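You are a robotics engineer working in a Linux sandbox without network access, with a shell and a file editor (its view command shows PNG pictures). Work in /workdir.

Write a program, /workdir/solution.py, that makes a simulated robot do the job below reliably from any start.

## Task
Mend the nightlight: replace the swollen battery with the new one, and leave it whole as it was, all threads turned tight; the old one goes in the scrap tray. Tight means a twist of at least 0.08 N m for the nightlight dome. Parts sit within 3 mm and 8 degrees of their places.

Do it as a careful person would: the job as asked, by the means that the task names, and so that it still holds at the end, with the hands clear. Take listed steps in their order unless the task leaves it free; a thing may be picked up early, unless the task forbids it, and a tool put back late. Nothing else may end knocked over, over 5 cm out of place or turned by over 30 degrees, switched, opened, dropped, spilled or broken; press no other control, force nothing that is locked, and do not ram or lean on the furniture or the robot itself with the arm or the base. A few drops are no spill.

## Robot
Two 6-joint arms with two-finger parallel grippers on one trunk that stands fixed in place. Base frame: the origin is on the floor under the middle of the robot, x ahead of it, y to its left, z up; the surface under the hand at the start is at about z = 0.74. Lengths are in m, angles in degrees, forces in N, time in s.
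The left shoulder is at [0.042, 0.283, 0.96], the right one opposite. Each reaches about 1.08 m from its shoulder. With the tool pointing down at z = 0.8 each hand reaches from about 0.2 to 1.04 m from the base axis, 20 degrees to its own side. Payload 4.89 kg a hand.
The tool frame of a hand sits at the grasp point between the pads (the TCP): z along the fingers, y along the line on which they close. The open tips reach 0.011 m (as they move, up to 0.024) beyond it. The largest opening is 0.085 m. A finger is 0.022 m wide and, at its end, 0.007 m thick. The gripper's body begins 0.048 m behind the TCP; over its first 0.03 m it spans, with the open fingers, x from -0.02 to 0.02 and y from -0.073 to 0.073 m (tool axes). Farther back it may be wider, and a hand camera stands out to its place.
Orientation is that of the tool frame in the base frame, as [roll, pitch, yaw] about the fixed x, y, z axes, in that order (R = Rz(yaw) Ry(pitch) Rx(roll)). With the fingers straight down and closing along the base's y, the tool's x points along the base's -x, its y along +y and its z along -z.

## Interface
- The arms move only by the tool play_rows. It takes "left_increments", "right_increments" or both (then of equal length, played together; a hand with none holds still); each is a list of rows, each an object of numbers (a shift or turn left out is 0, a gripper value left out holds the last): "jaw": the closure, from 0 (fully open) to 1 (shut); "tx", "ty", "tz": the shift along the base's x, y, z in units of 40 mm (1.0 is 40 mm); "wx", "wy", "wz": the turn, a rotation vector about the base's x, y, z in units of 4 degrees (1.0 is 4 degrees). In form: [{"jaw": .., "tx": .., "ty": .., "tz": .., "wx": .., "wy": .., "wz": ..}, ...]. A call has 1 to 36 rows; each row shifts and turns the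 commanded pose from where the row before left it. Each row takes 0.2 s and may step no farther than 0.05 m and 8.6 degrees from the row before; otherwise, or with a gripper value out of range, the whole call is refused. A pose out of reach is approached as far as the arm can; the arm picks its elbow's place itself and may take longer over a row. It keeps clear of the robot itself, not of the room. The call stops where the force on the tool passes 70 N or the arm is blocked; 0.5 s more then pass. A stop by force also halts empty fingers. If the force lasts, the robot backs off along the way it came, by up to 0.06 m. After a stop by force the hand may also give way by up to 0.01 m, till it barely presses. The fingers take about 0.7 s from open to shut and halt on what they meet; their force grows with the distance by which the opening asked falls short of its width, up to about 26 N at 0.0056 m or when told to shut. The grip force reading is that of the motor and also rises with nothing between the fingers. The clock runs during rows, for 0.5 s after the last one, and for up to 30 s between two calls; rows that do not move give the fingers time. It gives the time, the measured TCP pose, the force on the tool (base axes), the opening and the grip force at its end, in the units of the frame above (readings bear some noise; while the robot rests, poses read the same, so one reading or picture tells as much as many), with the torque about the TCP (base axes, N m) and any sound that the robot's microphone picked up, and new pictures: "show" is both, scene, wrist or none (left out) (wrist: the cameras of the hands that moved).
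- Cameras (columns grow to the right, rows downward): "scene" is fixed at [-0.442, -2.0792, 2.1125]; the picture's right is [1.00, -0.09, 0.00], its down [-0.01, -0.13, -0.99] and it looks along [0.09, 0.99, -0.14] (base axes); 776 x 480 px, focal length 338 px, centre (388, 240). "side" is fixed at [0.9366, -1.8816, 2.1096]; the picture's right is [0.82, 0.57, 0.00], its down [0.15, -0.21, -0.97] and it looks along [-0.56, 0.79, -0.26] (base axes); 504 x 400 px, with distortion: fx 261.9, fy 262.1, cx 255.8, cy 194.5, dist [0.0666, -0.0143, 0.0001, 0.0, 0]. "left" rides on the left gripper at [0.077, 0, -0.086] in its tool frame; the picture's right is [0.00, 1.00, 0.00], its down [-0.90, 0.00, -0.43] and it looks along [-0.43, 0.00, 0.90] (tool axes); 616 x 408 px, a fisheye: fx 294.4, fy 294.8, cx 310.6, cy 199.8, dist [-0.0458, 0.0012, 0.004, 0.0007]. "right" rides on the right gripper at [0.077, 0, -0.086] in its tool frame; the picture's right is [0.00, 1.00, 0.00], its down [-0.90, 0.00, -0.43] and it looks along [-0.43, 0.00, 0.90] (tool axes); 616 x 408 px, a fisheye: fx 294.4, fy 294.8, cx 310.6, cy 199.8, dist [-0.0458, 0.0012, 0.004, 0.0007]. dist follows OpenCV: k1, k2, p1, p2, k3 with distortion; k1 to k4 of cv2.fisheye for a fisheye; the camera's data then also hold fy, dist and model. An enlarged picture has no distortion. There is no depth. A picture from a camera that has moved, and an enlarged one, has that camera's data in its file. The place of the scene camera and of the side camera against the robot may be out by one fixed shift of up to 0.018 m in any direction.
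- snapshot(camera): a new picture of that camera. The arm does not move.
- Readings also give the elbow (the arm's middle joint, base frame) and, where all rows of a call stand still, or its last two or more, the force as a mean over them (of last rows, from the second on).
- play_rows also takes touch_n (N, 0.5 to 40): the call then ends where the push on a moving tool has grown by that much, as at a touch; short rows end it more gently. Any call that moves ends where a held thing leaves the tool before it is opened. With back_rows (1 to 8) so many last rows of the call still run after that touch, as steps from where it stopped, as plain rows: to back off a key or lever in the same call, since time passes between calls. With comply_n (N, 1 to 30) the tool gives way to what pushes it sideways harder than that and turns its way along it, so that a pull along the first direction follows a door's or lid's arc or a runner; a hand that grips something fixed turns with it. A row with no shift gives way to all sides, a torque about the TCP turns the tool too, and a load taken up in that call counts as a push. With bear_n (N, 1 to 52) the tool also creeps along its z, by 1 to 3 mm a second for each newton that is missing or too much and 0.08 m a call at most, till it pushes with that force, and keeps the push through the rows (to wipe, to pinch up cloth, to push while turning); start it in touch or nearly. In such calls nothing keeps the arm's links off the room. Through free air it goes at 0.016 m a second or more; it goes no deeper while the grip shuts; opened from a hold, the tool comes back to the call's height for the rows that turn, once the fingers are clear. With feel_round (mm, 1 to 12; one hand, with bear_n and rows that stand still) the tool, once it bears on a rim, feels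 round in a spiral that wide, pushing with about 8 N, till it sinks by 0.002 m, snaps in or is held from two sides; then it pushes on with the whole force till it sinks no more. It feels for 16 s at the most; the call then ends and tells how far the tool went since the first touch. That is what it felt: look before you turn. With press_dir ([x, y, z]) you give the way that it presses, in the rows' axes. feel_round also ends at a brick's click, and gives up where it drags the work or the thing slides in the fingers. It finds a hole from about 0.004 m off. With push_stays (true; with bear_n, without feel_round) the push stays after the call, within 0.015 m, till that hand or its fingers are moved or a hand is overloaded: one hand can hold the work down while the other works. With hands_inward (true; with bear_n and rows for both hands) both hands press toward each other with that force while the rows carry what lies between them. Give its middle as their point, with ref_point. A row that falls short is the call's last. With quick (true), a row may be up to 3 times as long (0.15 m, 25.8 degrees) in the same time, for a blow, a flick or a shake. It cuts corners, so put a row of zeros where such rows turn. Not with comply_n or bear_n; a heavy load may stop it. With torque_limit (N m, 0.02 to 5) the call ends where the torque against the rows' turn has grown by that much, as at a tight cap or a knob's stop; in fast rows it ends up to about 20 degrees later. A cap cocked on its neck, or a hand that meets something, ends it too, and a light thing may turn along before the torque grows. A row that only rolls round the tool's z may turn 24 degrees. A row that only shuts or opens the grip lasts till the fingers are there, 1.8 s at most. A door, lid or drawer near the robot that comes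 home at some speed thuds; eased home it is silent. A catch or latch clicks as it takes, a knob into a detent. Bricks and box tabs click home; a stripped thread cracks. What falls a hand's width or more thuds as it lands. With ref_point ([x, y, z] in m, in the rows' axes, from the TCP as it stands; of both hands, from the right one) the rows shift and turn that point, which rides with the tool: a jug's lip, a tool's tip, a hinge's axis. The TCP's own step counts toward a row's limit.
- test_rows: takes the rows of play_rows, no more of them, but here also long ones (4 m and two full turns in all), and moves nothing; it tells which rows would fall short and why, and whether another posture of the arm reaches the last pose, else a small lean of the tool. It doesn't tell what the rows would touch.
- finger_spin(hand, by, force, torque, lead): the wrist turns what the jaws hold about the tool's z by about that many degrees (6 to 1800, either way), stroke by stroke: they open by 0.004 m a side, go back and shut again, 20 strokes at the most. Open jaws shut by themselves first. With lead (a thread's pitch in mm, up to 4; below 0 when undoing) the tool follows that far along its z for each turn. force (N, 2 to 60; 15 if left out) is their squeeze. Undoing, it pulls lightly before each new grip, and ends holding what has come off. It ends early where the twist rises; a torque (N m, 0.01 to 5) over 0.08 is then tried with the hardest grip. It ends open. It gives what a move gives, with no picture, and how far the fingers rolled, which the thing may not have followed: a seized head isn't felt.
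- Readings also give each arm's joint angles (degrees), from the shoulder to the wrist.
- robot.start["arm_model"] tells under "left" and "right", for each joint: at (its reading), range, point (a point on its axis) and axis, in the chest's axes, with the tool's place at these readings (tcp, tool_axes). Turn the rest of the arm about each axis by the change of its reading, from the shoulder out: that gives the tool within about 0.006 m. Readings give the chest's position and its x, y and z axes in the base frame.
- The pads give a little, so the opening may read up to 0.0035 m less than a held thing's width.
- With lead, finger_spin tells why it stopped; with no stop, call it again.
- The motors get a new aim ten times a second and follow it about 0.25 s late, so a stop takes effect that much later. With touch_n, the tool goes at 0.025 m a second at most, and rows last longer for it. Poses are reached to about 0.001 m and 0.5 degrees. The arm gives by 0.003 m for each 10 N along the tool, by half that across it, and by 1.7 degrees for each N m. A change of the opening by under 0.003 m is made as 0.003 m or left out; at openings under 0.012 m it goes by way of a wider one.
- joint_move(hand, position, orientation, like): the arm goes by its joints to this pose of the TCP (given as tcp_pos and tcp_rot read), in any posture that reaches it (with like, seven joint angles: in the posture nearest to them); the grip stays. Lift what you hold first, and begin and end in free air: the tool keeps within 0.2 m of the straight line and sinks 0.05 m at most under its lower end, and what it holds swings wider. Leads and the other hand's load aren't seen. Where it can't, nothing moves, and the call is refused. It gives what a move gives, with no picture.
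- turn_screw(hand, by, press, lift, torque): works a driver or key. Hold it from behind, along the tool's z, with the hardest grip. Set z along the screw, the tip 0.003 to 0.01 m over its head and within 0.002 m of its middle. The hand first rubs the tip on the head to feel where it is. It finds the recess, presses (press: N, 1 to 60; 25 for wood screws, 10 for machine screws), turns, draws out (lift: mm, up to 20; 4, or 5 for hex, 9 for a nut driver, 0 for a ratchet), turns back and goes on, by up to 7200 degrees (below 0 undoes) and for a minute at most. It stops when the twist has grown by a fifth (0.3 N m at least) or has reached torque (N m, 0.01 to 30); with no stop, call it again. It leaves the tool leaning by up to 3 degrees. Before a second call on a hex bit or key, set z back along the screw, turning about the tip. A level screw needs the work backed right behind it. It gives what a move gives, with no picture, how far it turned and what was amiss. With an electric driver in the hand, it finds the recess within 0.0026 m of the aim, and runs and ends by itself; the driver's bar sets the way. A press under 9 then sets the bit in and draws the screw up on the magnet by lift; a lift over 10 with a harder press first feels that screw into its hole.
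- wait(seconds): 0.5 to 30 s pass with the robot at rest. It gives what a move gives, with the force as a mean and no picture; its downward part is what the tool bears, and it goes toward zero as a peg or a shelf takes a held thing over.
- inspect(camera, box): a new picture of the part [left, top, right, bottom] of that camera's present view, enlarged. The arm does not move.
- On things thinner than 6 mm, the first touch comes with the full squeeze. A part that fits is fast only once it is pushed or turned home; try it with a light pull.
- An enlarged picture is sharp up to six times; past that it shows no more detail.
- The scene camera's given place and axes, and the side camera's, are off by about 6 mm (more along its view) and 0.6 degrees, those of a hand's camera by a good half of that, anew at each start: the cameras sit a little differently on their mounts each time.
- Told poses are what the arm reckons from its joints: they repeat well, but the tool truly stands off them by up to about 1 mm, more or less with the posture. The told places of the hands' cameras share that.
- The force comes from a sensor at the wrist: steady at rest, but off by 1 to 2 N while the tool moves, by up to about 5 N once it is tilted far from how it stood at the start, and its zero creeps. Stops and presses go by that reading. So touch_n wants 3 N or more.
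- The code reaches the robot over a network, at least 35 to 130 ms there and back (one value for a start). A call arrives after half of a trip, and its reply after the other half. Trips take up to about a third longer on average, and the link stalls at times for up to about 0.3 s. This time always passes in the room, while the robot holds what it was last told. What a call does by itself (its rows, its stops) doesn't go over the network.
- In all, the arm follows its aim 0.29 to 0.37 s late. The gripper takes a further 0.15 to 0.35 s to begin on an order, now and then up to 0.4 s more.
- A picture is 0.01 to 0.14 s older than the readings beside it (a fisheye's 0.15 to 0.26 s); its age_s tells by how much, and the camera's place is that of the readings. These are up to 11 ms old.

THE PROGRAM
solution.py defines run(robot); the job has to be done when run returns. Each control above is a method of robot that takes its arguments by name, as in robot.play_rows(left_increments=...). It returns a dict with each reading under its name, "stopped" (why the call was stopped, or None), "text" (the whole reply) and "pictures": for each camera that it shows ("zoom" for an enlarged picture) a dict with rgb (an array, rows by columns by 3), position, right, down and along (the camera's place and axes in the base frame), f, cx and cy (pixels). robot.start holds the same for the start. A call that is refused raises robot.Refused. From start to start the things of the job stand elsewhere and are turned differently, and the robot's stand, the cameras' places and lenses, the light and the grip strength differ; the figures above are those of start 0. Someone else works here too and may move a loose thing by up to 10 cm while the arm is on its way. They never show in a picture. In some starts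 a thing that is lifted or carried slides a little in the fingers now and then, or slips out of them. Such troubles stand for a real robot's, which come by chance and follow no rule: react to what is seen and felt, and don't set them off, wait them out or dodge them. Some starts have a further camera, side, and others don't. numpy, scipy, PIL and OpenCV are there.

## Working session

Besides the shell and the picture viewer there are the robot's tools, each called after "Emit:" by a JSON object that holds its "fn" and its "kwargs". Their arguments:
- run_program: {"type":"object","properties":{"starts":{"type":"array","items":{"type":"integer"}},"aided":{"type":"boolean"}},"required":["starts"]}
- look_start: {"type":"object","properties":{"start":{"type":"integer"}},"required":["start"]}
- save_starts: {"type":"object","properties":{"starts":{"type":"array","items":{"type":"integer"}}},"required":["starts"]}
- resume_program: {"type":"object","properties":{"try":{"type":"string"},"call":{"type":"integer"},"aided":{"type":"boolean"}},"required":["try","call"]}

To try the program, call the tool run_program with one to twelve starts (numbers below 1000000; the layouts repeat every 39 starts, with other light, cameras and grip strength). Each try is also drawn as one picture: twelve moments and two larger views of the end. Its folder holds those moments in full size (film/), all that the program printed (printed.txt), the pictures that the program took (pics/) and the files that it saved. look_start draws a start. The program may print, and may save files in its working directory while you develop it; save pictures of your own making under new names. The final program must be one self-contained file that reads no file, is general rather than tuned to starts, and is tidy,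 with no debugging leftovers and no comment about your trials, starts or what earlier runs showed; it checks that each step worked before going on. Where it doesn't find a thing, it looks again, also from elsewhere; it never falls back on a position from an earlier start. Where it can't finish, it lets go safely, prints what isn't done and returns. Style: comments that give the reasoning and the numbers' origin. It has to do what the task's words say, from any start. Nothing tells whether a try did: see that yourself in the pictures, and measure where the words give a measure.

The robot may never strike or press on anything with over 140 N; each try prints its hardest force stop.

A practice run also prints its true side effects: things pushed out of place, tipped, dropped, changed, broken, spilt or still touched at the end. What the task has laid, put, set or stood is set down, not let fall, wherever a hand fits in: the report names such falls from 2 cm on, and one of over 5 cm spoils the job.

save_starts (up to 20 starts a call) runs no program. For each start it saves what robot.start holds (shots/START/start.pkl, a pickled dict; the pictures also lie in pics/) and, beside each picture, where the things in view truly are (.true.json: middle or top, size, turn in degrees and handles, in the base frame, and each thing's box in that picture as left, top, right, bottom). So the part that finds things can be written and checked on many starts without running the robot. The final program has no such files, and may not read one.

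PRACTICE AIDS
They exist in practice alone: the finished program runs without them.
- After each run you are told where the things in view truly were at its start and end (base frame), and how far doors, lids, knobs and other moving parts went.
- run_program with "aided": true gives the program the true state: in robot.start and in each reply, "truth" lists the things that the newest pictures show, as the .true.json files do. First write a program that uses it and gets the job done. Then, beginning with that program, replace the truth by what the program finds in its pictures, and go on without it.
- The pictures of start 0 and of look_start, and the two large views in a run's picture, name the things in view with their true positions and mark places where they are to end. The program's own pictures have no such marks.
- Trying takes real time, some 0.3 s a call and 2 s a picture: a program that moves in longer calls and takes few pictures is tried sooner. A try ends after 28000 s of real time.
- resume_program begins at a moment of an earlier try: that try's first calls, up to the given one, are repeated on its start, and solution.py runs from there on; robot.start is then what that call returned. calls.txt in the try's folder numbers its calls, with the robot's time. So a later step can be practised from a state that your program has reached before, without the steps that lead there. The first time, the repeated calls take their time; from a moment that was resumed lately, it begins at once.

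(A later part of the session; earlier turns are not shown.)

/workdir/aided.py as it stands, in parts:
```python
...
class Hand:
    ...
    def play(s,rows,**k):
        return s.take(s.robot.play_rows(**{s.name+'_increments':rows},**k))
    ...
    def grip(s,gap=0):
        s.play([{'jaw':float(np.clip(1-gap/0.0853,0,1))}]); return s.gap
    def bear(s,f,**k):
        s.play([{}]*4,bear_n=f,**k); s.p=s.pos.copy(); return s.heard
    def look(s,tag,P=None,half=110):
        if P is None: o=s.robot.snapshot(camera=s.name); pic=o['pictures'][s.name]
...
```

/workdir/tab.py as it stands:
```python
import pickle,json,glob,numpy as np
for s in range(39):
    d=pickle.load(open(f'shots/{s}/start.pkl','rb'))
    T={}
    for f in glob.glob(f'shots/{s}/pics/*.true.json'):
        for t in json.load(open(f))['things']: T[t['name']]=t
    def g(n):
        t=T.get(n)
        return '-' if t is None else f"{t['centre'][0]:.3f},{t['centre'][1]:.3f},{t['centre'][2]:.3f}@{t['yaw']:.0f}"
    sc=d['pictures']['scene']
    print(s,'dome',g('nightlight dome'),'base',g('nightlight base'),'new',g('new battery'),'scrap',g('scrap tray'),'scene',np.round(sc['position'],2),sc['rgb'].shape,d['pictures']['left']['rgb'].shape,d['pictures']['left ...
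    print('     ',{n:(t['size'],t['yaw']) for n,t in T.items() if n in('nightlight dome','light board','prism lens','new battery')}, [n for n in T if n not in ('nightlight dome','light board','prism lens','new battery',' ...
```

View /workdir/v/a.png

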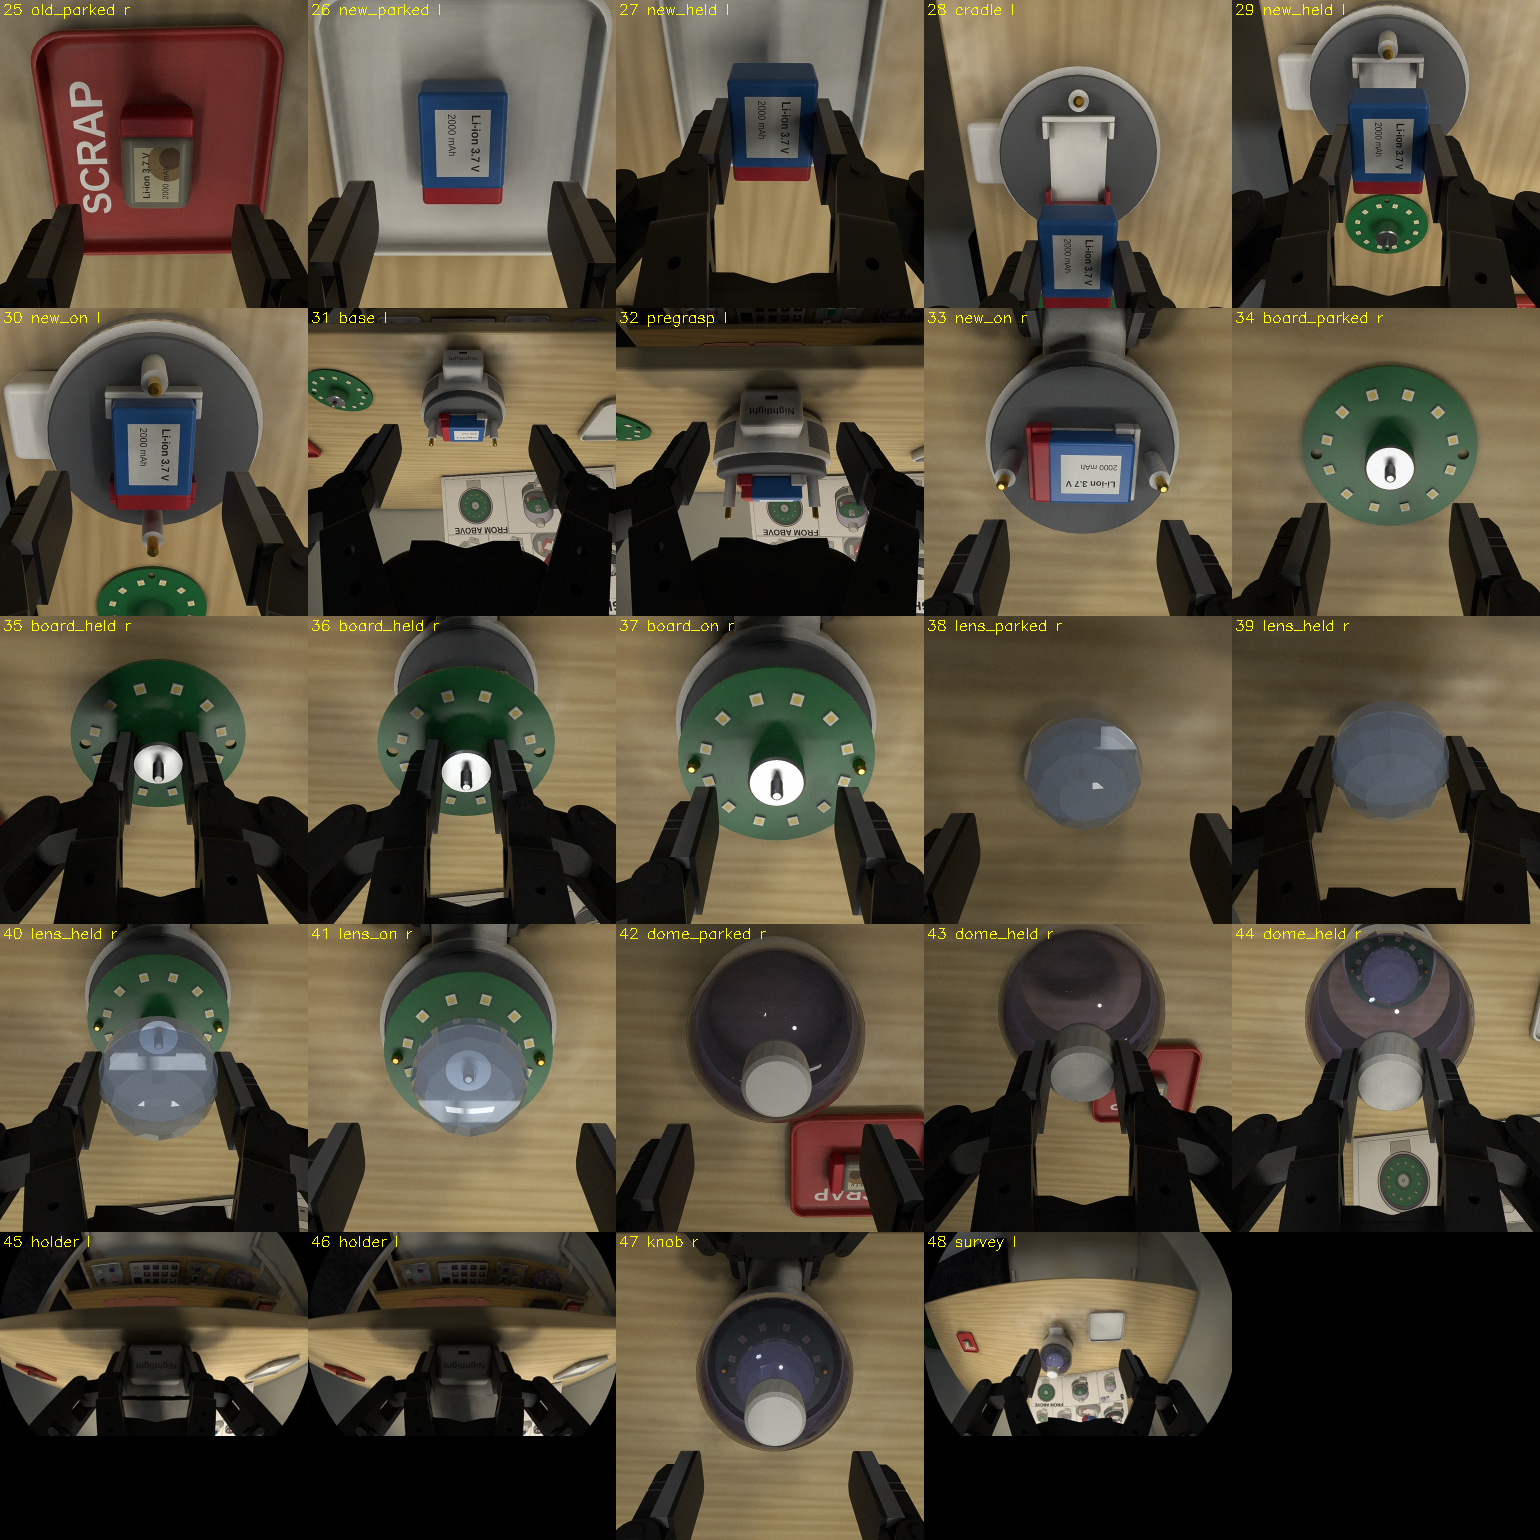

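```bash
cd /workdir && python3 - <<'EOF'
s=open('aided.py').read()
s=s.replace("""        s.play([{}]*4,bear_n=f,**k); s.p=s.pos.copy(); return s.heard
""","""        s.play([{}]*4,bear_n=f,**k); heard=s.heard; print('   bear',s.pos,s.force)
        for k in range(3):
            if s.force[2]<3: break
            s.play([{'tz':float(s.force[2]*0.0005/0.04/2)}]*2); print('   relax',s.pos,s.force)
        s.p=s.pos.copy(); return heard
""")
s=s.replace("""        s.play([{'jaw':float(np.clip(1-gap/0.0853,0,1))}]); return s.gap
""","""        s.play([{'jaw':float(np.clip(1-gap/0.0853,0,1))}])
        if gap>0 and np.linalg.norm(s.pos-s.p)>0.0006: print('   resync',np.round((s.pos-s.p)*1000,1)); s.p=s.pos.copy()
        return s.gap
""")
open('aided.py','w').write(s)
EOF
cp aided.py solution.py; python3 tab.py 2>/dev/null | head -45
```

```text
0 dome 0.824,-0.042,0.842@-108 base 0.814,-0.039,0.782@-108 new 0.817,0.286,0.753@-87 scrap 0.802,-0.331,0.746@-62 scene [-0.44 -2.08  2.11] (480, 776, 3) (408, 616, 3) 294.4 True
      {'prism lens': ([0.054, 0.054, 0.032], -108.0), 'new battery': ([0.05, 0.034, 0.018], -87.0), 'light board': ([0.088, 0.088, 0.028], -108.0), 'nightlight dome': ([0.108, 0.108, 0.119], -108.0)} []
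1 dome 0.809,0.099,0.842@-127 base 0.801,0.105,0.782@-127 new 0.822,0.272,0.753@-85 scrap - scene [ 0.01 -0.01  1.5 ] (480, 776, 3) (408, 616, 3) 294.4 False
      {'prism lens': ([0.054, 0.054, 0.032], -127.0), 'new battery': ([0.05, 0.034, 0.018], -85.0), 'light board': ([0.088, 0.088, 0.028], -127.0), 'nightlight dome': ([0.108, 0.108, 0.119], -127.0)} []
2 dome 0.877,0.051,0.842@-92 base 0.866,0.052,0.782@-92 new 0.858,0.269,0.753@-93 scrap - scene [ 0.27 -2.08  2.32] (480, 776, 3) (408, 616, 3) 294.4 True
      {'prism lens': ([0.054, 0.054, 0.032], -92.0), 'new battery': ([0.05, 0.034, 0.018], -93.0), 'light board': ([0.088, 0.088, 0.028], -92.0), 'nightlight dome': ([0.108, 0.108, 0.119], -92.0)} []
3 dome 0.777,-0.100,0.842@-121 base 0.768,-0.095,0.782@-121 new 0.776,0.299,0.753@-92 scrap 0.793,-0.335,0.746@-79 scene [ 0.02 -0.03  1.51] (480, 776, 3) (408, 616, 3) 294.4 False
      {'prism lens': ([0.054, 0.054, 0.032], -121.0), 'new battery': ([0.05, 0.034, 0.018], -92.0), 'light board': ([0.088, 0.088, 0.028], -121.0), 'nightlight dome': ([0.108, 0.108, 0.119], -121.0)} []
4 dome 0.732,0.009,0.842@-116 base 0.722,0.014,0.782@-116 new 0.827,0.363,0.753@-119 scrap 0.787,-0.234,0.746@-114 scene [-1.12 -1.69  1.95] (480, 776, 3) (408, 616, 3) 294.4 True
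      {'prism lens': ([0.054, 0.054, 0.032], -116.0), 'new battery': ([0.05, 0.034, 0.018], -119.0), 'light board': ([0.088, 0.088, 0.028], -116.0), 'nightlight dome': ([0.108, 0.108, 0.119], -116.0)} []
5 dome 0.813,0.096,0.842@-85 base 0.802,0.095,0.782@-85 new 0.741,0.299,0.753@-94 scrap 0.832,-0.323,0.746@-117 scene [-0.55 -2.01  2.24] (480, 776, 3) (408, 616, 3) 294.4 True
      {'prism lens': ([0.054, 0.054, 0.032], -85.0), 'new battery': ([0.05, 0.034, 0.018], -94.0), 'light board': ([0.088, 0.088, 0.028], -85.0), 'nightlight dome': ([0.108, 0.108, 0.119], -85.0)} []
6 dome 0.736,0.073,0.842@-121 base 0.726,0.078,0.782@-121 new 0.729,0.373,0.753@-62 scrap 0.786,-0.245,0.746@-80 scene [0.01 0.01 1.49] (480, 776, 3) (408, 616, 3) 294.4 False
      {'prism lens': ([0.054, 0.054, 0.032], -121.0), 'new battery': ([0.05, 0.034, 0.018], -62.0), 'light board': ([0.088, 0.088, 0.028], -121.0), 'nightlight dome': ([0.108, 0.108, 0.119], -121.0)} []
7 dome 0.782,0.185,0.842@-140 base 0.775,0.194,0.782@-140 new 0.817,0.388,0.753@-88 scrap 0.879,-0.240,0.746@-83 scene [ 0.12 -1.99  2.3 ] (480, 776, 3) (408, 616, 3) 294.4 True
      {'prism lens': ([0.054, 0.054, 0.032], -140.0), 'new battery': ([0.05, 0.034, 0.018], -88.0), 'light board': ([0.088, 0.088, 0.028], -140.0), 'nightlight dome': ([0.108, 0.108, 0.119], -140.0)} []
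8 dome 0.712,-0.047,0.842@-72 base 0.702,-0.050,0.782@-72 new 0.730,0.297,0.753@-121 scrap 0.817,-0.325,0.746@-107 scene [ 0.01 -0.01  1.49] (480, 776, 3) (408, 616, 3) 294.4 True
      {'prism lens': ([0.054, 0.054, 0.032], -72.0), 'new battery': ([0.05, 0.034, 0.018], -121.0), 'light board': ([0.088, 0.088, 0.028], -72.0), 'nightlight dome': ([0.108, 0.108, 0.119], -72.0)} []
9 dome 0.706,-0.089,0.842@-133 base 0.698,-0.081,0.782@-133 new 0.732,0.340,0.753@-62 scrap 0.820,-0.273,0.746@-86 scene [-0.01 -2.11  1.95] (480, 776, 3) (408, 616, 3) 294.4 True
      {'prism lens': ([0.054, 0.054, 0.032], -133.0), 'new battery': ([0.05, 0.034, 0.018], -62.0), 'light board': ([0.088, 0.088, 0.028], -133.0), 'nightlight dome': ([0.108, 0.108, 0.119], -133.0)} []
10 dome 0.698,-0.051,0.842@-90 base 0.687,-0.051,0.782@-90 new 0.802,0.275,0.753@-61 scrap 0.792,-0.356,0.746@-64 scene [ 0.01 -0.01  1.49] (480, 776, 3) (408, 616, 3) 294.4 True
      {'prism lens': ([0.054, 0.054, 0.032], -90.0), 'new battery': ([0.05, 0.034, 0.018], -61.0), 'light board': ([0.088, 0.088, 0.028], -90.0), 'nightlight dome': ([0.108, 0.108, 0.119], -90.0)} []
11 dome 0.808,0.055,0.842@-141 base 0.801,0.063,0.782@-141 new 0.763,0.383,0.753@-79 scrap - scene [0.01 0.02 1.5 ] (480, 776, 3) (408, 616, 3) 294.4 False
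      {'prism lens': ([0.054, 0.054, 0.032], -141.0), 'new battery': ([0.05, 0.034, 0.018], -79.0), 'light board': ([0.088, 0.088, 0.028], -141.0), 'nightlight dome': ([0.108, 0.108, 0.119], -141.0)} ['nightlight leaflet']
12 dome 0.852,-0.113,0.842@-75 base 0.841,-0.116,0.782@-75 new 0.730,0.249,0.753@-95 scrap - scene [ 0.01 -0.02  1.5 ] (480, 776, 3) (408, 616, 3) 294.4 False
      {'prism lens': ([0.054, 0.054, 0.032], -75.0), 'new battery': ([0.05, 0.034, 0.018], -95.0), 'light board': ([0.088, 0.088, 0.028], -75.0), 'nightlight dome': ([0.108, 0.108, 0.119], -75.0)} []
13 dome 0.861,0.062,0.842@-92 base 0.850,0.063,0.782@-92 new 0.822,0.292,0.753@-105 scrap 0.809,-0.357,0.746@-92 scene [-0.16 -2.15  2.05] (480, 776, 3) (408, 616, 3) 294.4 True
      {'prism lens': ([0.054, 0.054, 0.032], -92.0), 'new battery': ([0.05, 0.034, 0.018], -105.0), 'light board': ([0.088, 0.088, 0.028], -92.0), 'nightlight dome': ([0.108, 0.108, 0.119], -92.0)} []
14 dome 0.762,0.108,0.842@-102 base 0.751,0.110,0.782@-102 new 0.736,0.350,0.753@-98 scrap 0.792,-0.290,0.746@-100 scene [-0.08 -2.09  1.96] (480, 776, 3) (408, 616, 3) 294.4 True
      {'prism lens': ([0.054, 0.054, 0.032], -102.0), 'new battery': ([0.05, 0.034, 0.018], -98.0), 'light board': ([0.088, 0.088, 0.028], -102.0), 'nightlight dome': ([0.108, 0.108, 0.119], -102.0)} []
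15 dome 0.708,-0.034,0.842@-46 base 0.700,-0.041,0.782@-46 new 0.808,0.261,0.753@-112 scrap 0.801,-0.321,0.746@-96 scene [ 1.1  -1.78  2.19] (480, 776, 3) (408, 616, 3) 294.4 True
      {'prism lens': ([0.054, 0.054, 0.032], -46.0), 'new battery': ([0.05, 0.034, 0.018], -112.0), 'light board': ([0.088, 0.088, 0.028], -46.0), 'nightlight dome': ([0.108, 0.108, 0.119], -46.0)} []
16 dome 0.857,-0.086,0.842@-85 base 0.846,-0.087,0.782@-85 new 0.728,0.261,0.753@-102 scrap 0.787,-0.330,0.746@-102 scene [0.02 0.02 1.51] (480, 776, 3) (408, 616, 3) 294.4 True
      {'prism lens': ([0.054, 0.054, 0.032], -85.0), 'new battery': ([0.05, 0.034, 0.018], -102.0), 'light board': ([0.088, 0.088, 0.028], -85.0), 'nightlight dome': ([0.108, 0.108, 0.119], -85.0)} []
17 dome 0.885,-0.115,0.842@-110 base 0.875,-0.111,0.782@-110 new 0.827,0.234,0.753@-108 scrap - scene [ 0.02 -0.    1.5 ] (480, 776, 3) (408, 616, 3) 294.4 True
      {'prism lens': ([0.054, 0.054, 0.032], -110.0), 'new battery': ([0.05, 0.034, 0.018], -108.0), 'light board': ([0.088, 0.088, 0.028], -110.0), 'nightlight dome': ([0.108, 0.108, 0.119], -110.0)} []
18 dome 0.780,0.073,0.842@-150 base 0.774,0.082,0.782@-150 new 0.769,0.261,0.753@-67 scrap 0.814,-0.321,0.746@-78 scene [-0.06 -2.1   2.24] (480, 776, 3) (408, 616, 3) 294.4 True
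      {'prism lens': ([0.054, 0.054, 0.032], -150.0), 'new battery': ([0.05, 0.034, 0.018], -67.0), 'light board': ([0.088, 0.088, 0.028], -150.0), 'nightlight dome': ([0.108, 0.108, 0.119], -150.0)} []
19 dome 0.885,-0.065,0.842@-136 base 0.877,-0.057,0.782@-136 new 0.878,0.268,0.753@-53 scrap 0.863,-0.358,0.746@-91 scene [ 0.01 -0.03  1.49] (480, 776, 3) (408, 616, 3) 294.4 True
      {'prism lens': ([0.054, 0.054, 0.032], -136.0), 'new battery': ([0.05, 0.034, 0.018], -53.0), 'light board': ([0.088, 0.088, 0.028], -136.0), 'nightlight dome': ([0.108, 0.108, 0.119], -136.0)} []
20 dome 0.805,0.077,0.842@-112 base 0.795,0.081,0.782@-112 new 0.732,0.281,0.753@-93 scrap - scene [-0.58 -2.07  1.96] (480, 776, 3) (408, 616, 3) 294.4 True
      {'new battery': ([0.05, 0.034, 0.018], -93.0), 'light board': ([0.088, 0.088, 0.028], -112.0), 'nightlight dome': ([0.108, 0.108, 0.119], -112.0)} []
21 dome 0.905,0.142,0.842@-90 base 0.894,0.142,0.782@-90 new 0.838,0.310,0.753@-88 scrap 0.912,-0.314,0.746@-89 scene [ 0.8  -1.96  2.2 ] (480, 776, 3) (408, 616, 3) 294.4 True
      {'prism lens': ([0.054, 0.054, 0.032], -90.0), 'new battery': ([0.05, 0.034, 0.018], -88.0), 'light board': ([0.088, 0.088, 0.028], -90.0), 'nightlight dome': ([0.108, 0.108, 0.119], -90.0)} []
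22 dome 0.778,0.215,0.842@-85 base 0.767,0.214,0.782@-85 new 0.782,0.378,0.753@-61 scrap 0.811,-0.249,0.746@-102 scene [0.01 0.01 1.5 ] (480, 776, 3) (408, 616, 3) 294.4 True
```

Emit:
{"fn": "run_program", "kwargs": {"starts": [1,3,7,8,12,15,17,18,19,22,27,33], "aided": true}}

```text
start 1: the program ran to its end; ended at 381 s after 204 calls; force stops 0; side effects: none; picture: runs/017_start1/film.png
truly, at the start (base frame, m): nightlight base middle [0.801, 0.105, 0.782], turned -127.0 degrees; prism lens middle [0.809, 0.099, 0.851], turned -127.0 degrees; new battery middle [0.822, 0.272, 0.753], turned -85.0 degrees; light board middle [0.809, 0.099, 0.83], turned -127.0 degrees; nightlight dome middle [0.809, 0.099, 0.842], turned -127.0 degrees; lamp scrap top [0.8, -0.322, 0.744], turned -114.0 degrees; spares tray middle [0.822, 0.272, 0.746], turned -85.0 degrees
truly, at the end (base frame, m): nightlight base middle [0.8, 0.104, 0.782], turned -128.0 degrees; prism lens middle [0.811, 0.098, 0.827], turned -133.0 degrees; new battery middle [0.809, 0.097, 0.802], turned -128.0 degrees; light board middle [0.656, -0.167, 0.754], turned -124.0 degrees; nightlight dome middle [0.809, 0.097, 0.842], turned -127.0 degrees; swollen battery middle [0.8, -0.322, 0.753], turned -127.0 degrees; lamp scrap top [0.8, -0.322, 0.744], turned -114.0 degrees; scrap tray middle [0.8, -0.322, 0.746], turned -114.0 degrees; spares tray middle [0.822, 0.272, 0.746], turned -85.0 degrees
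7  0.3]
lifted: new battery rel [ 0.2  0.1 18.3] at [0.822, 0.272, 0.792] dyaw 90 tilt 0 gap 0.0341 t 201.8
over: new battery rel [-0.6  0.  18.9] at [0.76, 0.061, 0.846] dyaw 90 tilt 0 gap 0.0341 t 207.8
battery touch [0.7599 0.0612 0.8218]
       left 213.3 ['heard: snap']
   bear [0.7599 0.0613 0.8206] [-6.6  1.7 22. ]
   relax [0.7599 0.0614 0.8206] [ 0.6 -3.1  0.3]
bear snap [0.7599 0.0614 0.8206] [ 0.6 -3.1  0.3]
in: new battery rel [-0.1  0.7 67.8] at [0.76, 0.061, 0.802] dyaw 90 tilt 0 gap 0.0539 t 217.5
hold 0.044 [-0.1 -1.4  2.4] [ 0.28 -0.01  0.11]
lifted: light board rel [-61.6 -75.   53.5] at [0.656, -0.167, 0.754] dyaw 3 tilt 0 gap 0.0 t 244.1
over: light board rel [ -53.1 -245.5  128.8] at [0.656, -0.167, 0.754] dyaw 3 tilt 0 gap 0.0 t 248.9
       right 251.6 ['right hand out of reach, approached as far as the arm can: row 9 (row 9: joint 3 at its end (1 is at the shoulder); short by 0.012 m and 0.0 degrees)']
   SHORT right [0.86338499 0.28928003 0.858     ] [0.79   0.1304 0.8768]
   SHORT right [0.86338499 0.28928003 0.84      ] [0.7897 0.13   0.8592]
board touch [0.7897 0.13   0.8592] [ 0.  -1.   1.2]
   bear [0.7909 0.1308 0.7787] [-0.1  0.2  0.8]
felt [0.7909 0.1308 0.7787]
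   bear [0.7909 0.1308 0.7706] [-1.  -0.4 19.7]
   relax [0.7908 0.1311 0.7709] [1.5 1.1 3.6]
   relax [0.7906 0.131  0.771 ] [ 0.6 -0.3  1.6]
bear  [0.7906 0.131  0.771 ] [ 0.6 -0.3  1.6]
   resync [2.4 2.8 3.2]
   SHORT right [0.793  0.1338 0.885 ] [0.7897 0.1304 0.8817]
in: light board rel [ -69.8 -320.2  123.4] at [0.656, -0.167, 0.754] dyaw 3 tilt 0 gap 0.0443 t 274.8
lifted: prism lens rel [ 0.5 -0.1  4.8] at [0.749, -0.121, 0.795] dyaw -6 tilt 0 gap 0.0536 t 285.8
over: prism lens rel [0.1 0.5 5.1] at [0.759, 0.061, 0.879] dyaw -6 tilt 0 gap 0.0536 t 291.1
lens touch [0.7581 0.057  0.8514] [ 0.4 -0.7  0.3]
   resync [-0.2 -0.6 -0.8]
in: prism lens rel [-0.5  3.1 78.1] at [0.761, 0.06, 0.827] dyaw -6 tilt 0 gap 0.0747 t 298.0
lifted: nightlight dome rel [ 0.7 -0.8 64.7] at [0.651, -0.38, 0.839] dyaw 0 tilt 0 gap 0.0319 t 310.3
over: nightlight dome rel [ 0.9 -1.1 64. ] at [0.758, 0.061, 0.938] dyaw 0 tilt 0 gap 0.0319 t 317.2
dome touch [0.7596 0.0594 0.9101] [-0.9 -1.1  1.1]
       right 363.3 ['fingers rolled: 347.0', 'strokes: 5', 'stopped: the twist at the wrist rose to the torque asked for']
spun [0.7597 0.0603 0.9068] 0.005584962853053099
end: nightlight dome rel [-1.000e-01  9.000e-01  1.179e+02] at [0.76, 0.061, 0.842] dyaw 0 tilt 0 gap 0.0595 t 366.9

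start 3: the program ran to its end; ended at 371 s after 206 calls; force stops 0; side effects: none; picture: runs/017_start3/film.png
truly, at the start (base frame, m): nightlight base middle [0.768, -0.095, 0.782], turned -121.0 degrees; prism lens middle [0.777, -0.1, 0.851], turned -121.0 degrees; new battery middle [0.776, 0.299, 0.753], turned -92.0 degrees; light board middle [0.777, -0.1, 0.83], turned -121.0 degrees; nightlight dome middle [0.777, -0.1, 0.842], turned -121.0 degrees; lamp scrap top [0.793, -0.335, 0.744], turned -79.0 degrees; scrap tray middle [0.793, -0.335, 0.746], turned -79.0 degrees; spares tray middle [0.776, 0.299, 0.746], turned -92.0 degrees
truly, at the end (base frame, m): nightlight base middle [0.768, -0.096, 0.782], turned -121.0 degrees; prism lens middle [0.777, -0.102, 0.851], turned -121.0 degrees; light board middle [0.777, -0.102, 0.83], turned -120.0 degrees; nightlight dome middle [0.777, -0.102, 0.842], turned -121.0 degrees; swollen battery middle [0.794, -0.335, 0.753], turned -121.0 degrees; lamp scrap top [0.793, -0.335, 0.744], turned -79.0 degrees; scrap tray middle [0.793, -0.335, 0.746], turned -79.0 degrees; spares tray middle [0.776, 0.299, 0.746], turned -92.0 degrees; nightlight leaflet middle [1.019, 0.12, 0.873], turned -84.0 degrees
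697 -0.0894  0.8216]
       left 212.0 ['heard: snap']
   bear [ 0.7694 -0.0894  0.8206] [-5.5  3.9 20.4]
   relax [ 0.7695 -0.0894  0.8207] [-3.9  2.5  5.3]
   relax [ 0.7699 -0.0895  0.8207] [-1.4  1.  -0.9]
bear snap [ 0.7699 -0.0895  0.8207] [-1.4  1.  -0.9]
   resync [ 0.  -0.2  0.7]
in: new battery rel [-0.1  0.2 67.9] at [0.77, -0.09, 0.802] dyaw 90 tilt 0 gap 0.0536 t 217.1
hold 0.0439 [-0.5  0.4  0.5] [ 0.04  0.19 -0.04]
lifted: light board rel [ 0.1 -1.3 14.2] at [0.678, -0.241, 0.794] dyaw 0 tilt 0 gap 0.0239 t 242.1
over: light board rel [-0.3 -0.2 14. ] at [0.769, -0.09, 0.871] dyaw 0 tilt 0 gap 0.0239 t 246.4
board touch [ 0.7688 -0.0892  0.8517] [ 0.5 -0.1 -0.3]
       right 256.6 ['the right tool went since the first touch: [-0.0015, -0.0013, 0.0005]', 'stopped in row 4 (right hand): it sank and bears again, or is held from two sides; the commanded pose is now the measured one']
   bear [ 0.7679 -0.0905  0.8457] [1.4 0.6 1.4]
felt [ 0.7679 -0.0905  0.8457]
       right 258.1 ['heard: snap']
   bear [ 0.7685 -0.0896  0.844 ] [-3.2  1.2 20.7]
   relax [ 0.7683 -0.0899  0.8441] [0.3 1.6 2.4]
bear snap [ 0.7683 -0.0899  0.8441] [0.3 1.6 2.4]
   resync [-0.1 -1.  -1.1]
in: light board rel [-0.1 -0.1 54.5] at [0.769, -0.091, 0.83] dyaw 1 tilt 0 gap 0.0437 t 261.9
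lifted: prism lens rel [-0.5 -1.   5.1] at [0.859, -0.471, 0.796] dyaw 0 tilt 0 gap 0.0541 t 273.0
over: prism lens rel [-1.1 -0.8  5.4] at [0.77, -0.09, 0.88] dyaw 0 tilt 0 gap 0.0541 t 279.4
lens touch [ 0.7692 -0.0893  0.8633] [-0.4 -0.6 -0.3]
       right 290.8 ['the right tool went since the first touch: [-0.0014, -0.0033, 0.0003]', 'stopped in row 4 (right hand): it sank and bears again, or is held from two sides; the commanded pose is now the measured one']
   bear [ 0.7677 -0.0924  0.8568] [ 0.6 -0.5 -0.3]
felt [ 0.7677 -0.0924  0.8568]
in: prism lens rel [-0.  -1.3 54.3] at [0.768, -0.093, 0.851] dyaw -1 tilt 0 gap 0.0749 t 293.6
lifted: nightlight dome rel [ 0.5 -2.  64.6] at [0.69, -0.501, 0.839] dyaw 0 tilt 0 gap 0.032 t 305.4
over: nightlight dome rel [-0.1 -1.5 64.2] at [0.77, -0.09, 0.938] dyaw 0 tilt 0 gap 0.032 t 311.6
dome touch [ 0.768  -0.0906  0.9099] [-0.7 -0.3  1.7]
       right 356.6 ['fingers rolled: 374.0', 'strokes: 5', 'stopped: the twist at the wrist rose to the torque asked for']
spun [ 0.7676 -0.0904  0.9075] 14.705584350408241
end: nightlight dome rel [ -1.9   0.7 118.1] at [0.769, -0.091, 0.842] dyaw 0 tilt 0 gap 0.0595 t 360.3
   resync [-0.5 -0.6  0.2]

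start 7: the program ran to its end; ended at 384 s after 205 calls; force stops 0; side effects: none; picture: runs/017_start7/film.png
truly, at the start (base frame, m): nightlight base middle [0.775, 0.194, 0.782], turned -140.0 degrees; prism lens middle [0.782, 0.185, 0.851], turned -140.0 degrees; new battery middle [0.817, 0.388, 0.753], turned -88.0 degrees; light board middle [0.782, 0.185, 0.83], turned -140.0 degrees; nightlight dome middle [0.782, 0.185, 0.842], turned -140.0 degrees; lamp scrap top [0.879, -0.24, 0.744], turned -83.0 degrees; spares tray middle [0.817, 0.388, 0.746], turned -88.0 degrees; scrap tray middle [0.879, -0.24, 0.746], turned -83.0 degrees
truly, at the end (base frame, m): nightlight base middle [0.774, 0.193, 0.782], turned -141.0 degrees; prism lens middle [0.78, 0.185, 0.851], turned -145.0 degrees; light board middle [0.781, 0.185, 0.83], turned -141.0 degrees; nightlight dome middle [0.781, 0.185, 0.842], turned -142.0 degrees; swollen battery middle [0.879, -0.24, 0.753], turned -135.0 degrees; lamp scrap top [0.879, -0.24, 0.744], turned -83.0 degrees; scrap tray middle [0.879, -0.24, 0.746], turned -83.0 degrees; spares tray middle [0.817, 0.388, 0.746], turned -88.0 degrees
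0.1 -1.1]
lifted: new battery rel [-0.1 -0.  19.2] at [0.817, 0.388, 0.791] dyaw 90 tilt 0 gap 0.034 t 200.7
over: new battery rel [ 0.  -0.2 19.5] at [0.715, 0.119, 0.846] dyaw 90 tilt 0 gap 0.034 t 206.8
battery touch [0.715  0.119  0.8281]
       left 228.0 ['the left tool went since the first touch: [-0.001, 0.0003, 0.0]']
   bear [0.7139 0.1195 0.8222] [ 3.1 -5.2  8.8]
   relax [0.7135 0.1208 0.823 ] [ 0.5 -1.7  0.8]
felt [0.7135 0.1208 0.823 ]
       left 230.5 ['heard: snap']
   bear [0.7134 0.1204 0.8212] [-4.2 -1.4 21.6]
   relax [0.7131 0.1213 0.8215] [-0.3 -1.6 -1.2]
bear snap [0.7131 0.1213 0.8215] [-0.3 -1.6 -1.2]
   resync [0.1 0.1 0.9]
in: new battery rel [-0.3  0.2 66.9] at [0.713, 0.121, 0.802] dyaw 89 tilt 0 gap 0.054 t 234.3
hold 0.0444 [1.1 1.5 2.3] [-0.16  0.32 -0.06]
lifted: light board rel [-0.1 -0.3 13.5] at [0.69, -0.049, 0.794] dyaw 0 tilt 0 gap 0.024 t 260.9
over: light board rel [ 0.3 -0.6 13.4] at [0.712, 0.121, 0.871] dyaw 0 tilt 0 gap 0.024 t 265.8
board touch [0.7135 0.1213 0.8517] [ 0.   0.  -0.4]
       right 276.3 ['the right tool went since the first touch: [-0.0004, -0.0019, 0.0004]', 'stopped in row 4 (right hand): it sank and bears again, or is held from two sides; the commanded pose is now the measured one']
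   bear [0.7129 0.1193 0.8455] [0.1 0.9 0.1]
felt [0.7129 0.1193 0.8455]
       right 277.7 ['heard: snap']
   bear [0.713  0.1201 0.8438] [-5.1 -1.  21.9]
   relax [0.7131 0.1199 0.8439] [-1.1  2.   2.6]
bear snap [0.7131 0.1199 0.8439] [-1.1  2.   2.6]
   resync [ 0.1 -0.5 -1.8]
in: light board rel [ 0.3 -0.4 55.7] at [0.713, 0.12, 0.83] dyaw 0 tilt 0 gap 0.0437 t 281.5
lifted: prism lens rel [0.8 0.2 5.8] at [0.8, -0.029, 0.795] dyaw 1 tilt 0 gap 0.054 t 291.7
over: prism lens rel [0.  0.3 6.1] at [0.712, 0.121, 0.879] dyaw -4 tilt 0 gap 0.0536 t 297.3
lens touch [0.713  0.1206 0.8571] [-0.6  0.1  0.7]
in: prism lens rel [-0.4 -0.  54.2] at [0.713, 0.121, 0.851] dyaw -4 tilt 0 gap 0.0748 t 303.9
lifted: nightlight dome rel [-0.2 -0.7 64.8] at [0.7, -0.3, 0.839] dyaw 0 tilt 0 gap 0.0319 t 315.3
over: nightlight dome rel [-0.6 -0.6 64.2] at [0.713, 0.121, 0.938] dyaw 0 tilt 0 gap 0.0319 t 321.8
dome touch [0.7127 0.1207 0.9099] [ 0.3  0.8 -1.4]
       right 366.0 ['fingers rolled: 367.0', 'strokes: 4', 'stopped: the twist at the wrist rose to the torque asked for']
spun [0.7117 0.1205 0.9067] -7.697905532589871
end: nightlight dome rel [ -0.3   0.6 118.4] at [0.712, 0.121, 0.842] dyaw -1 tilt 0 gap 0.06 t 369.4

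start 8: the program ran to its end; ended at 345 s after 205 calls; force stops 2, the hardest at 96 N; side effects: none; picture: runs/017_start8/film.png
truly, at the start (base frame, m): nightlight base middle [0.702, -0.05, 0.782], turned -72.0 degrees; prism lens middle [0.712, -0.047, 0.851], turned -72.0 degrees; new battery middle [0.73, 0.297, 0.753], turned -121.0 degrees; light board middle [0.712, -0.047, 0.83], turned -72.0 degrees; nightlight dome middle [0.712, -0.047, 0.842], turned -72.0 degrees; lamp scrap top [0.817, -0.325, 0.744], turned -107.0 degrees; scrap tray middle [0.817, -0.325, 0.746], turned -107.0 degrees; spares tray middle [0.73, 0.297, 0.746], turned -121.0 degrees
truly, at the end (base frame, m): nightlight base middle [0.767, -0.121, 0.789], turned 55.0 degrees; prism lens middle [0.825, -0.153, 0.766], turned 120.0 degrees; new battery middle [0.696, -0.079, 0.749], turned -13.0 degrees; light board middle [0.812, -0.14, 0.793], turned 55.0 degrees; nightlight dome middle [0.824, -0.148, 0.793], turned 55.0 degrees; lamp scrap top [0.82, -0.324, 0.744], turned -107.0 degrees; spares tray middle [0.73, 0.297, 0.746], turned -121.0 degrees; scrap tray middle [0.82, -0.324, 0.746], turned -107.0 degrees; nightlight leaflet middle [1.055, 0.161, 0.873], turned -86.0 degrees
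 'stops so far: 2, the hardest at 96 N']
   SHORT right [ 0.75610081 -0.11153436  1.002     ] [ 0.6992 -0.2611  1.0104]
over: nightlight dome rel [-143.2   38.4  231.3] at [0.827, -0.152, 0.793] dyaw -2 tilt 90 gap 0.0 t 316.8
       right 320.5 ['stops so far: 2, the hardest at 96 N']
   SHORT right [ 0.63553188 -0.22432772  0.9235    ] [ 0.596  -0.3288  0.9299]
       right 323.2 ['stops so far: 2, the hardest at 96 N']
   SHORT right [ 0.63553188 -0.22432772  0.9055    ] [ 0.5965 -0.3286  0.9114]
dome touch [ 0.5965 -0.3286  0.9114] [-0.2 -0.5  1.4]
       right 325.5 ['stops so far: 2, the hardest at 96 N', 'fingers rolled: 0.0', 'strokes: 0', 'stopped: the jaws are shut, and hold nothing']
spun [ 0.5962 -0.3286  0.9114] 23.80413292277521
       right 326.6 ['stops so far: 2, the hardest at 96 N']
       right 331.3 ['stops so far: 2, the hardest at 96 N']
end: nightlight dome rel [  82.7 -278.8  167.2] at [0.827, -0.152, 0.793] dyaw -2 tilt 90 gap 0.06 t 331.3
       right 336.3 ['right hand out of reach, approached as far as the arm can: row 21 (row 21: the arm would meet the other arm; short by 0.006 m and 6.0 degrees)', 'stops so far: 2, the hardest at 96 N']
   SHORT right [ 0.68 -0.25  1.05] [ 0.6765 -0.2541  1.0463]
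       left 337.2 ['left hand out of reach, approached as far as the arm can: row 1 (row 1: the arm would meet the other arm; short by 0.005 m and 3.0 degrees)', 'stops so far: 2, the hardest at 96 N']
       left 338.1 ['left hand out of reach, approached as far as the arm can: row 1 (row 1: the arm would meet the other arm; short by 0.005 m and 3.0 degrees)', 'stops so far: 2, the hardest at 96 N']
   SHORT left [ 0.64398555 -0.06885004  0.86683999] [ 0.769  -0.0938  0.8732]
       left 339.7 ['stops so far: 2, the hardest at 96 N']
   resync [ 87.3 -17.4   3.3]
       left 340.6 ['left hand out of reach, approached as far as the arm can: row 1 (row 1: the arm would meet the other arm; short by 0.029 m and 0.0 degrees)', 'stops so far: 2, the hardest at 96 N']
   SHORT left [ 0.73075774 -0.10606068  0.83      ] [ 0.7688 -0.0938  0.8721]
       left 341.5 ['left hand out of reach, approached as far as the arm can: row 1 (row 1: joint 3 at its end (1 is at the shoulder); short by 0.012 m and 2.0 degrees)', 'stops so far: 2, the hardest at 96 N']
   SHORT left [ 0.72075774 -0.10606068  0.92      ] [ 0.7668 -0.0929  0.8829]
       left 345.2 ['stops so far: 2, the hardest at 96 N']
   SHORT left [0.68 0.22 1.1 ] [0.7262 0.234  1.0626]

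start 12: the program ran to its end; ended at 360 s after 203 calls; force stops 0; side effects: none; picture: runs/017_start12/film.png
truly, at the start (base frame, m): nightlight base middle [0.841, -0.116, 0.782], turned -75.0 degrees; prism lens middle [0.852, -0.113, 0.851], turned -75.0 degrees; new battery middle [0.73, 0.249, 0.753], turned -95.0 degrees; light board middle [0.852, -0.113, 0.83], turned -75.0 degrees; nightlight dome middle [0.852, -0.113, 0.842], turned -75.0 degrees; lamp scrap top [0.799, -0.393, 0.744], turned -63.0 degrees; spares tray middle [0.73, 0.249, 0.746], turned -95.0 degrees
truly, at the end (base frame, m): nightlight base middle [0.84, -0.116, 0.782], turned -74.0 degrees; prism lens middle [0.85, -0.114, 0.851], turned -75.0 degrees; light board middle [0.85, -0.113, 0.83], turned -75.0 degrees; nightlight dome middle [0.85, -0.113, 0.842], turned -74.0 degrees; swollen battery middle [0.799, -0.393, 0.753], turned -75.0 degrees; lamp scrap top [0.799, -0.393, 0.744], turned -63.0 degrees; spares tray middle [0.73, 0.249, 0.746], turned -95.0 degrees; scrap tray middle [0.799, -0.393, 0.746], turned -63.0 degrees
t 178.9
down [ 0.799  -0.3934  0.7724]
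   resync [-0.8 -0.   0. ]
lifted: new battery rel [-0.5  0.3 19. ] at [0.73, 0.249, 0.791] dyaw 90 tilt 0 gap 0.0339 t 203.6
over: new battery rel [-0.7 -0.3 18.3] at [0.779, -0.075, 0.847] dyaw 90 tilt 0 gap 0.0339 t 210.1
battery touch [ 0.7795 -0.0746  0.8223]
       left 215.5 ['heard: snap']
   bear [ 0.7799 -0.0748  0.821 ] [-4.4  3.1 21.5]
   relax [ 0.7799 -0.0748  0.821 ] [-0.1  0.4  2.4]
bear snap [ 0.7799 -0.0748  0.821 ] [-0.1  0.4  2.4]
   resync [ 0.   0.1 -1. ]
in: new battery rel [-0.2 -0.8 67.4] at [0.779, -0.075, 0.802] dyaw 90 tilt 0 gap 0.0537 t 219.4
hold 0.0441 [-1.2  0.1  0.9] [ 0.03 -0.09  0.  ]
lifted: light board rel [ 0.4  0.3 13.8] at [0.83, -0.24, 0.794] dyaw 0 tilt 0 gap 0.024 t 244.8
over: light board rel [ 0.2  0.6 14. ] at [0.78, -0.075, 0.871] dyaw 0 tilt 0 gap 0.024 t 249.1
board touch [ 0.7803 -0.0754  0.845 ] [-0.1  1.3  1.5]
       right 254.4 ['heard: snap']
   bear [ 0.7803 -0.0751  0.8437] [-4.1  1.2 20.9]
   relax [ 0.7804 -0.0752  0.8437] [-2.   2.3  3.6]
   relax [ 0.7803 -0.0755  0.8438] [ 0.9  2.5 -0.8]
bear snap [ 0.7803 -0.0755  0.8438] [ 0.9  2.5 -0.8]
   resync [-0.1 -0.1  1. ]
in: light board rel [ 0.1  1.  55.2] at [0.78, -0.075, 0.83] dyaw 0 tilt 0 gap 0.0444 t 259.4
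lifted: prism lens rel [-1.   0.2  5.1] at [0.71, -0.27, 0.796] dyaw 0 tilt 0 gap 0.054 t 269.3
over: prism lens rel [-1.2 -0.1  5.8] at [0.781, -0.076, 0.879] dyaw 0 tilt 0 gap 0.054 t 274.4
lens touch [ 0.779  -0.0756  0.8566] [0.1 0.3 0.8]
   resync [ 0.6 -0.2  0. ]
in: prism lens rel [-1.6  0.8 54.2] at [0.78, -0.075, 0.851] dyaw 0 tilt 0 gap 0.0747 t 281.1
lifted: nightlight dome rel [ 0.7  0.1 64.5] at [0.649, -0.46, 0.839] dyaw 1 tilt 0 gap 0.0321 t 292.6
over: nightlight dome rel [ 0.9  0.7 63.9] at [0.779, -0.075, 0.938] dyaw 1 tilt 0 gap 0.0321 t 298.9
dome touch [ 0.7804 -0.0751  0.9102] [-1.   0.2  1.3]
       right 343.6 ['fingers rolled: 366.0', 'strokes: 5', 'stopped: the twist at the wrist rose to the torque asked for']
spun [ 0.7796 -0.0757  0.9065] -8.597905532589898
end: nightlight dome rel [  1.    0.2 117.9] at [0.779, -0.076, 0.842] dyaw 0 tilt 0 gap 0.0597 t 346.6
   resync [-1.2 -0.7  0.3]
       left 356.2 ['left hand out of reach, approached as far as the arm can: row 2 (row 2: the arm would meet the other arm; short by 0.008 m and 1.0 degrees)']
   SHORT left [ 0.73226297 -0.14285276  0.92      ] [ 0.7377 -0.1432  0.8666]
   SHORT left [0.68 0.22 1.1 ] [0.686  0.2189 1.0475]

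start 15: the program ran to its end; ended at 413 s after 207 calls; force stops 0; side effects: none; picture: runs/017_start15/film.png
truly, at the start (base frame, m): nightlight base middle [0.7, -0.041, 0.782], turned -46.0 degrees; prism lens middle [0.708, -0.034, 0.851], turned -46.0 degrees; new battery middle [0.808, 0.261, 0.753], turned -112.0 degrees; light board middle [0.708, -0.034, 0.83], turned -46.0 degrees; nightlight dome middle [0.708, -0.034, 0.842], turned -46.0 degrees; lamp scrap top [0.801, -0.321, 0.744], turned -96.0 degrees; spares tray middle [0.808, 0.261, 0.746], turned -112.0 degrees; scrap tray middle [0.801, -0.321, 0.746], turned -96.0 degrees
truly, at the end (base frame, m): nightlight base middle [0.7, -0.041, 0.782], turned -46.0 degrees; prism lens middle [0.708, -0.034, 0.851], turned -45.0 degrees; new battery middle [0.708, -0.033, 0.802], turned -46.0 degrees; light board middle [0.708, -0.033, 0.83], turned -47.0 degrees; nightlight dome middle [0.708, -0.033, 0.842], turned -43.0 degrees; swollen battery middle [0.801, -0.321, 0.753], turned -70.0 degrees; lamp scrap top [0.801, -0.321, 0.744], turned -96.0 degrees; scrap tray middle [0.801, -0.321, 0.746], turned -96.0 degrees; spares tray middle [0.808, 0.261, 0.746], turned -112.0 degrees
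261, 0.791] dyaw 90 tilt 0 gap 0.034 t 217.4
over: new battery rel [ 0.8  0.8 18.1] at [0.706, -0.033, 0.847] dyaw 90 tilt 0 gap 0.034 t 224.4
battery touch [ 0.7057 -0.0344  0.8272]
       left 245.8 ['the left tool went since the first touch: [-0.0007, -0.0007, 0.0]']
   bear [ 0.7053 -0.0351  0.8214] [-0.1 -4.8  7.2]
   relax [ 0.7051 -0.0343  0.8217] [ 0.3 -3.   2.3]
felt [ 0.7051 -0.0343  0.8217]
       left 248.6 ['heard: snap']
   bear [ 0.7053 -0.0347  0.8203] [-5.9 -0.8 22.4]
   relax [ 0.7049 -0.0334  0.8206] [ 0.5 -2.6  0.5]
bear snap [ 0.7049 -0.0334  0.8206] [ 0.5 -2.6  0.5]
   resync [ 0.7  0.7 -0.2]
in: new battery rel [-0.1 -0.4 68. ] at [0.705, -0.033, 0.802] dyaw 89 tilt 0 gap 0.0536 t 253.0
hold 0.0441 [-2.3  0.6  1.2] [-0.05  0.13 -0.01]
lifted: light board rel [-0.   0.2 13.9] at [0.889, -0.192, 0.794] dyaw 0 tilt 0 gap 0.0239 t 282.1
over: light board rel [-0.3 -0.4 13.7] at [0.705, -0.033, 0.871] dyaw 0 tilt 0 gap 0.0239 t 287.8
board touch [ 0.7042 -0.0323  0.8451] [0.2 0.2 2. ]
       right 293.5 ['heard: snap']
   bear [ 0.7044 -0.0322  0.844 ] [-1.9 -1.  20.2]
   relax [ 0.7044 -0.0322  0.844 ] [0.5 0.1 2.5]
bear snap [ 0.7044 -0.0322  0.844 ] [0.5 0.1 2.5]
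in: light board rel [-0.6  0.6 55. ] at [0.705, -0.032, 0.83] dyaw 0 tilt 0 gap 0.0443 t 297.7
lifted: prism lens rel [ 0.2 -0.   5.5] at [0.68, -0.23, 0.795] dyaw 1 tilt 0 gap 0.054 t 308.7
over: prism lens rel [-0.3  0.4  5.8] at [0.705, -0.033, 0.879] dyaw 1 tilt 0 gap 0.054 t 314.3
lens touch [ 0.7046 -0.033   0.8627] [ 0.6  1.6 -0.4]
       right 325.6 ['the right tool went since the first touch: [-0.0012, -0.0011, 0.0002]', 'stopped in row 4 (right hand): it sank and bears again, or is held from two sides; the commanded pose is now the measured one']
   bear [ 0.7032 -0.0341  0.8565] [0.7 2.1 1.4]
felt [ 0.7032 -0.0341  0.8565]
in: prism lens rel [ 0.4 -0.  54.5] at [0.704, -0.034, 0.851] dyaw 1 tilt 0 gap 0.0748 t 328.8
lifted: nightlight dome rel [ 1.2 -0.3 63.6] at [0.669, -0.441, 0.84] dyaw 5 tilt 0 gap 0.0319 t 341.4
over: nightlight dome rel [ 1.3  0.1 64.1] at [0.704, -0.033, 0.938] dyaw 5 tilt 0 gap 0.0319 t 348.3
dome touch [ 0.7047 -0.0335  0.91  ] [0.  1.9 1.1]
       right 395.7 ['fingers rolled: 351.0', 'strokes: 5', 'stopped: the twist at the wrist rose to the torque asked for']
spun [ 0.7033 -0.0343  0.9069] 3.7972078332947383
end: nightlight dome rel [ -0.5  -0.7 118.1] at [0.704, -0.034, 0.842] dyaw 3 tilt 0 gap 0.0596 t 398.9
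   resync [-1.   0.1 -0.7]

start 17: the program ran to its end; ended at 367 s after 203 calls; force stops 0; side effects: none; picture: runs/017_start17/film.png
truly, at the start (base frame, m): nightlight base middle [0.875, -0.111, 0.782], turned -110.0 degrees; prism lens middle [0.885, -0.115, 0.851], turned -110.0 degrees; new battery middle [0.827, 0.234, 0.753], turned -108.0 degrees; light board middle [0.885, -0.115, 0.83], turned -110.0 degrees; nightlight dome middle [0.885, -0.115, 0.842], turned -110.0 degrees; lamp scrap top [0.892, -0.396, 0.744], turned -71.0 degrees; spares tray middle [0.827, 0.234, 0.746], turned -108.0 degrees
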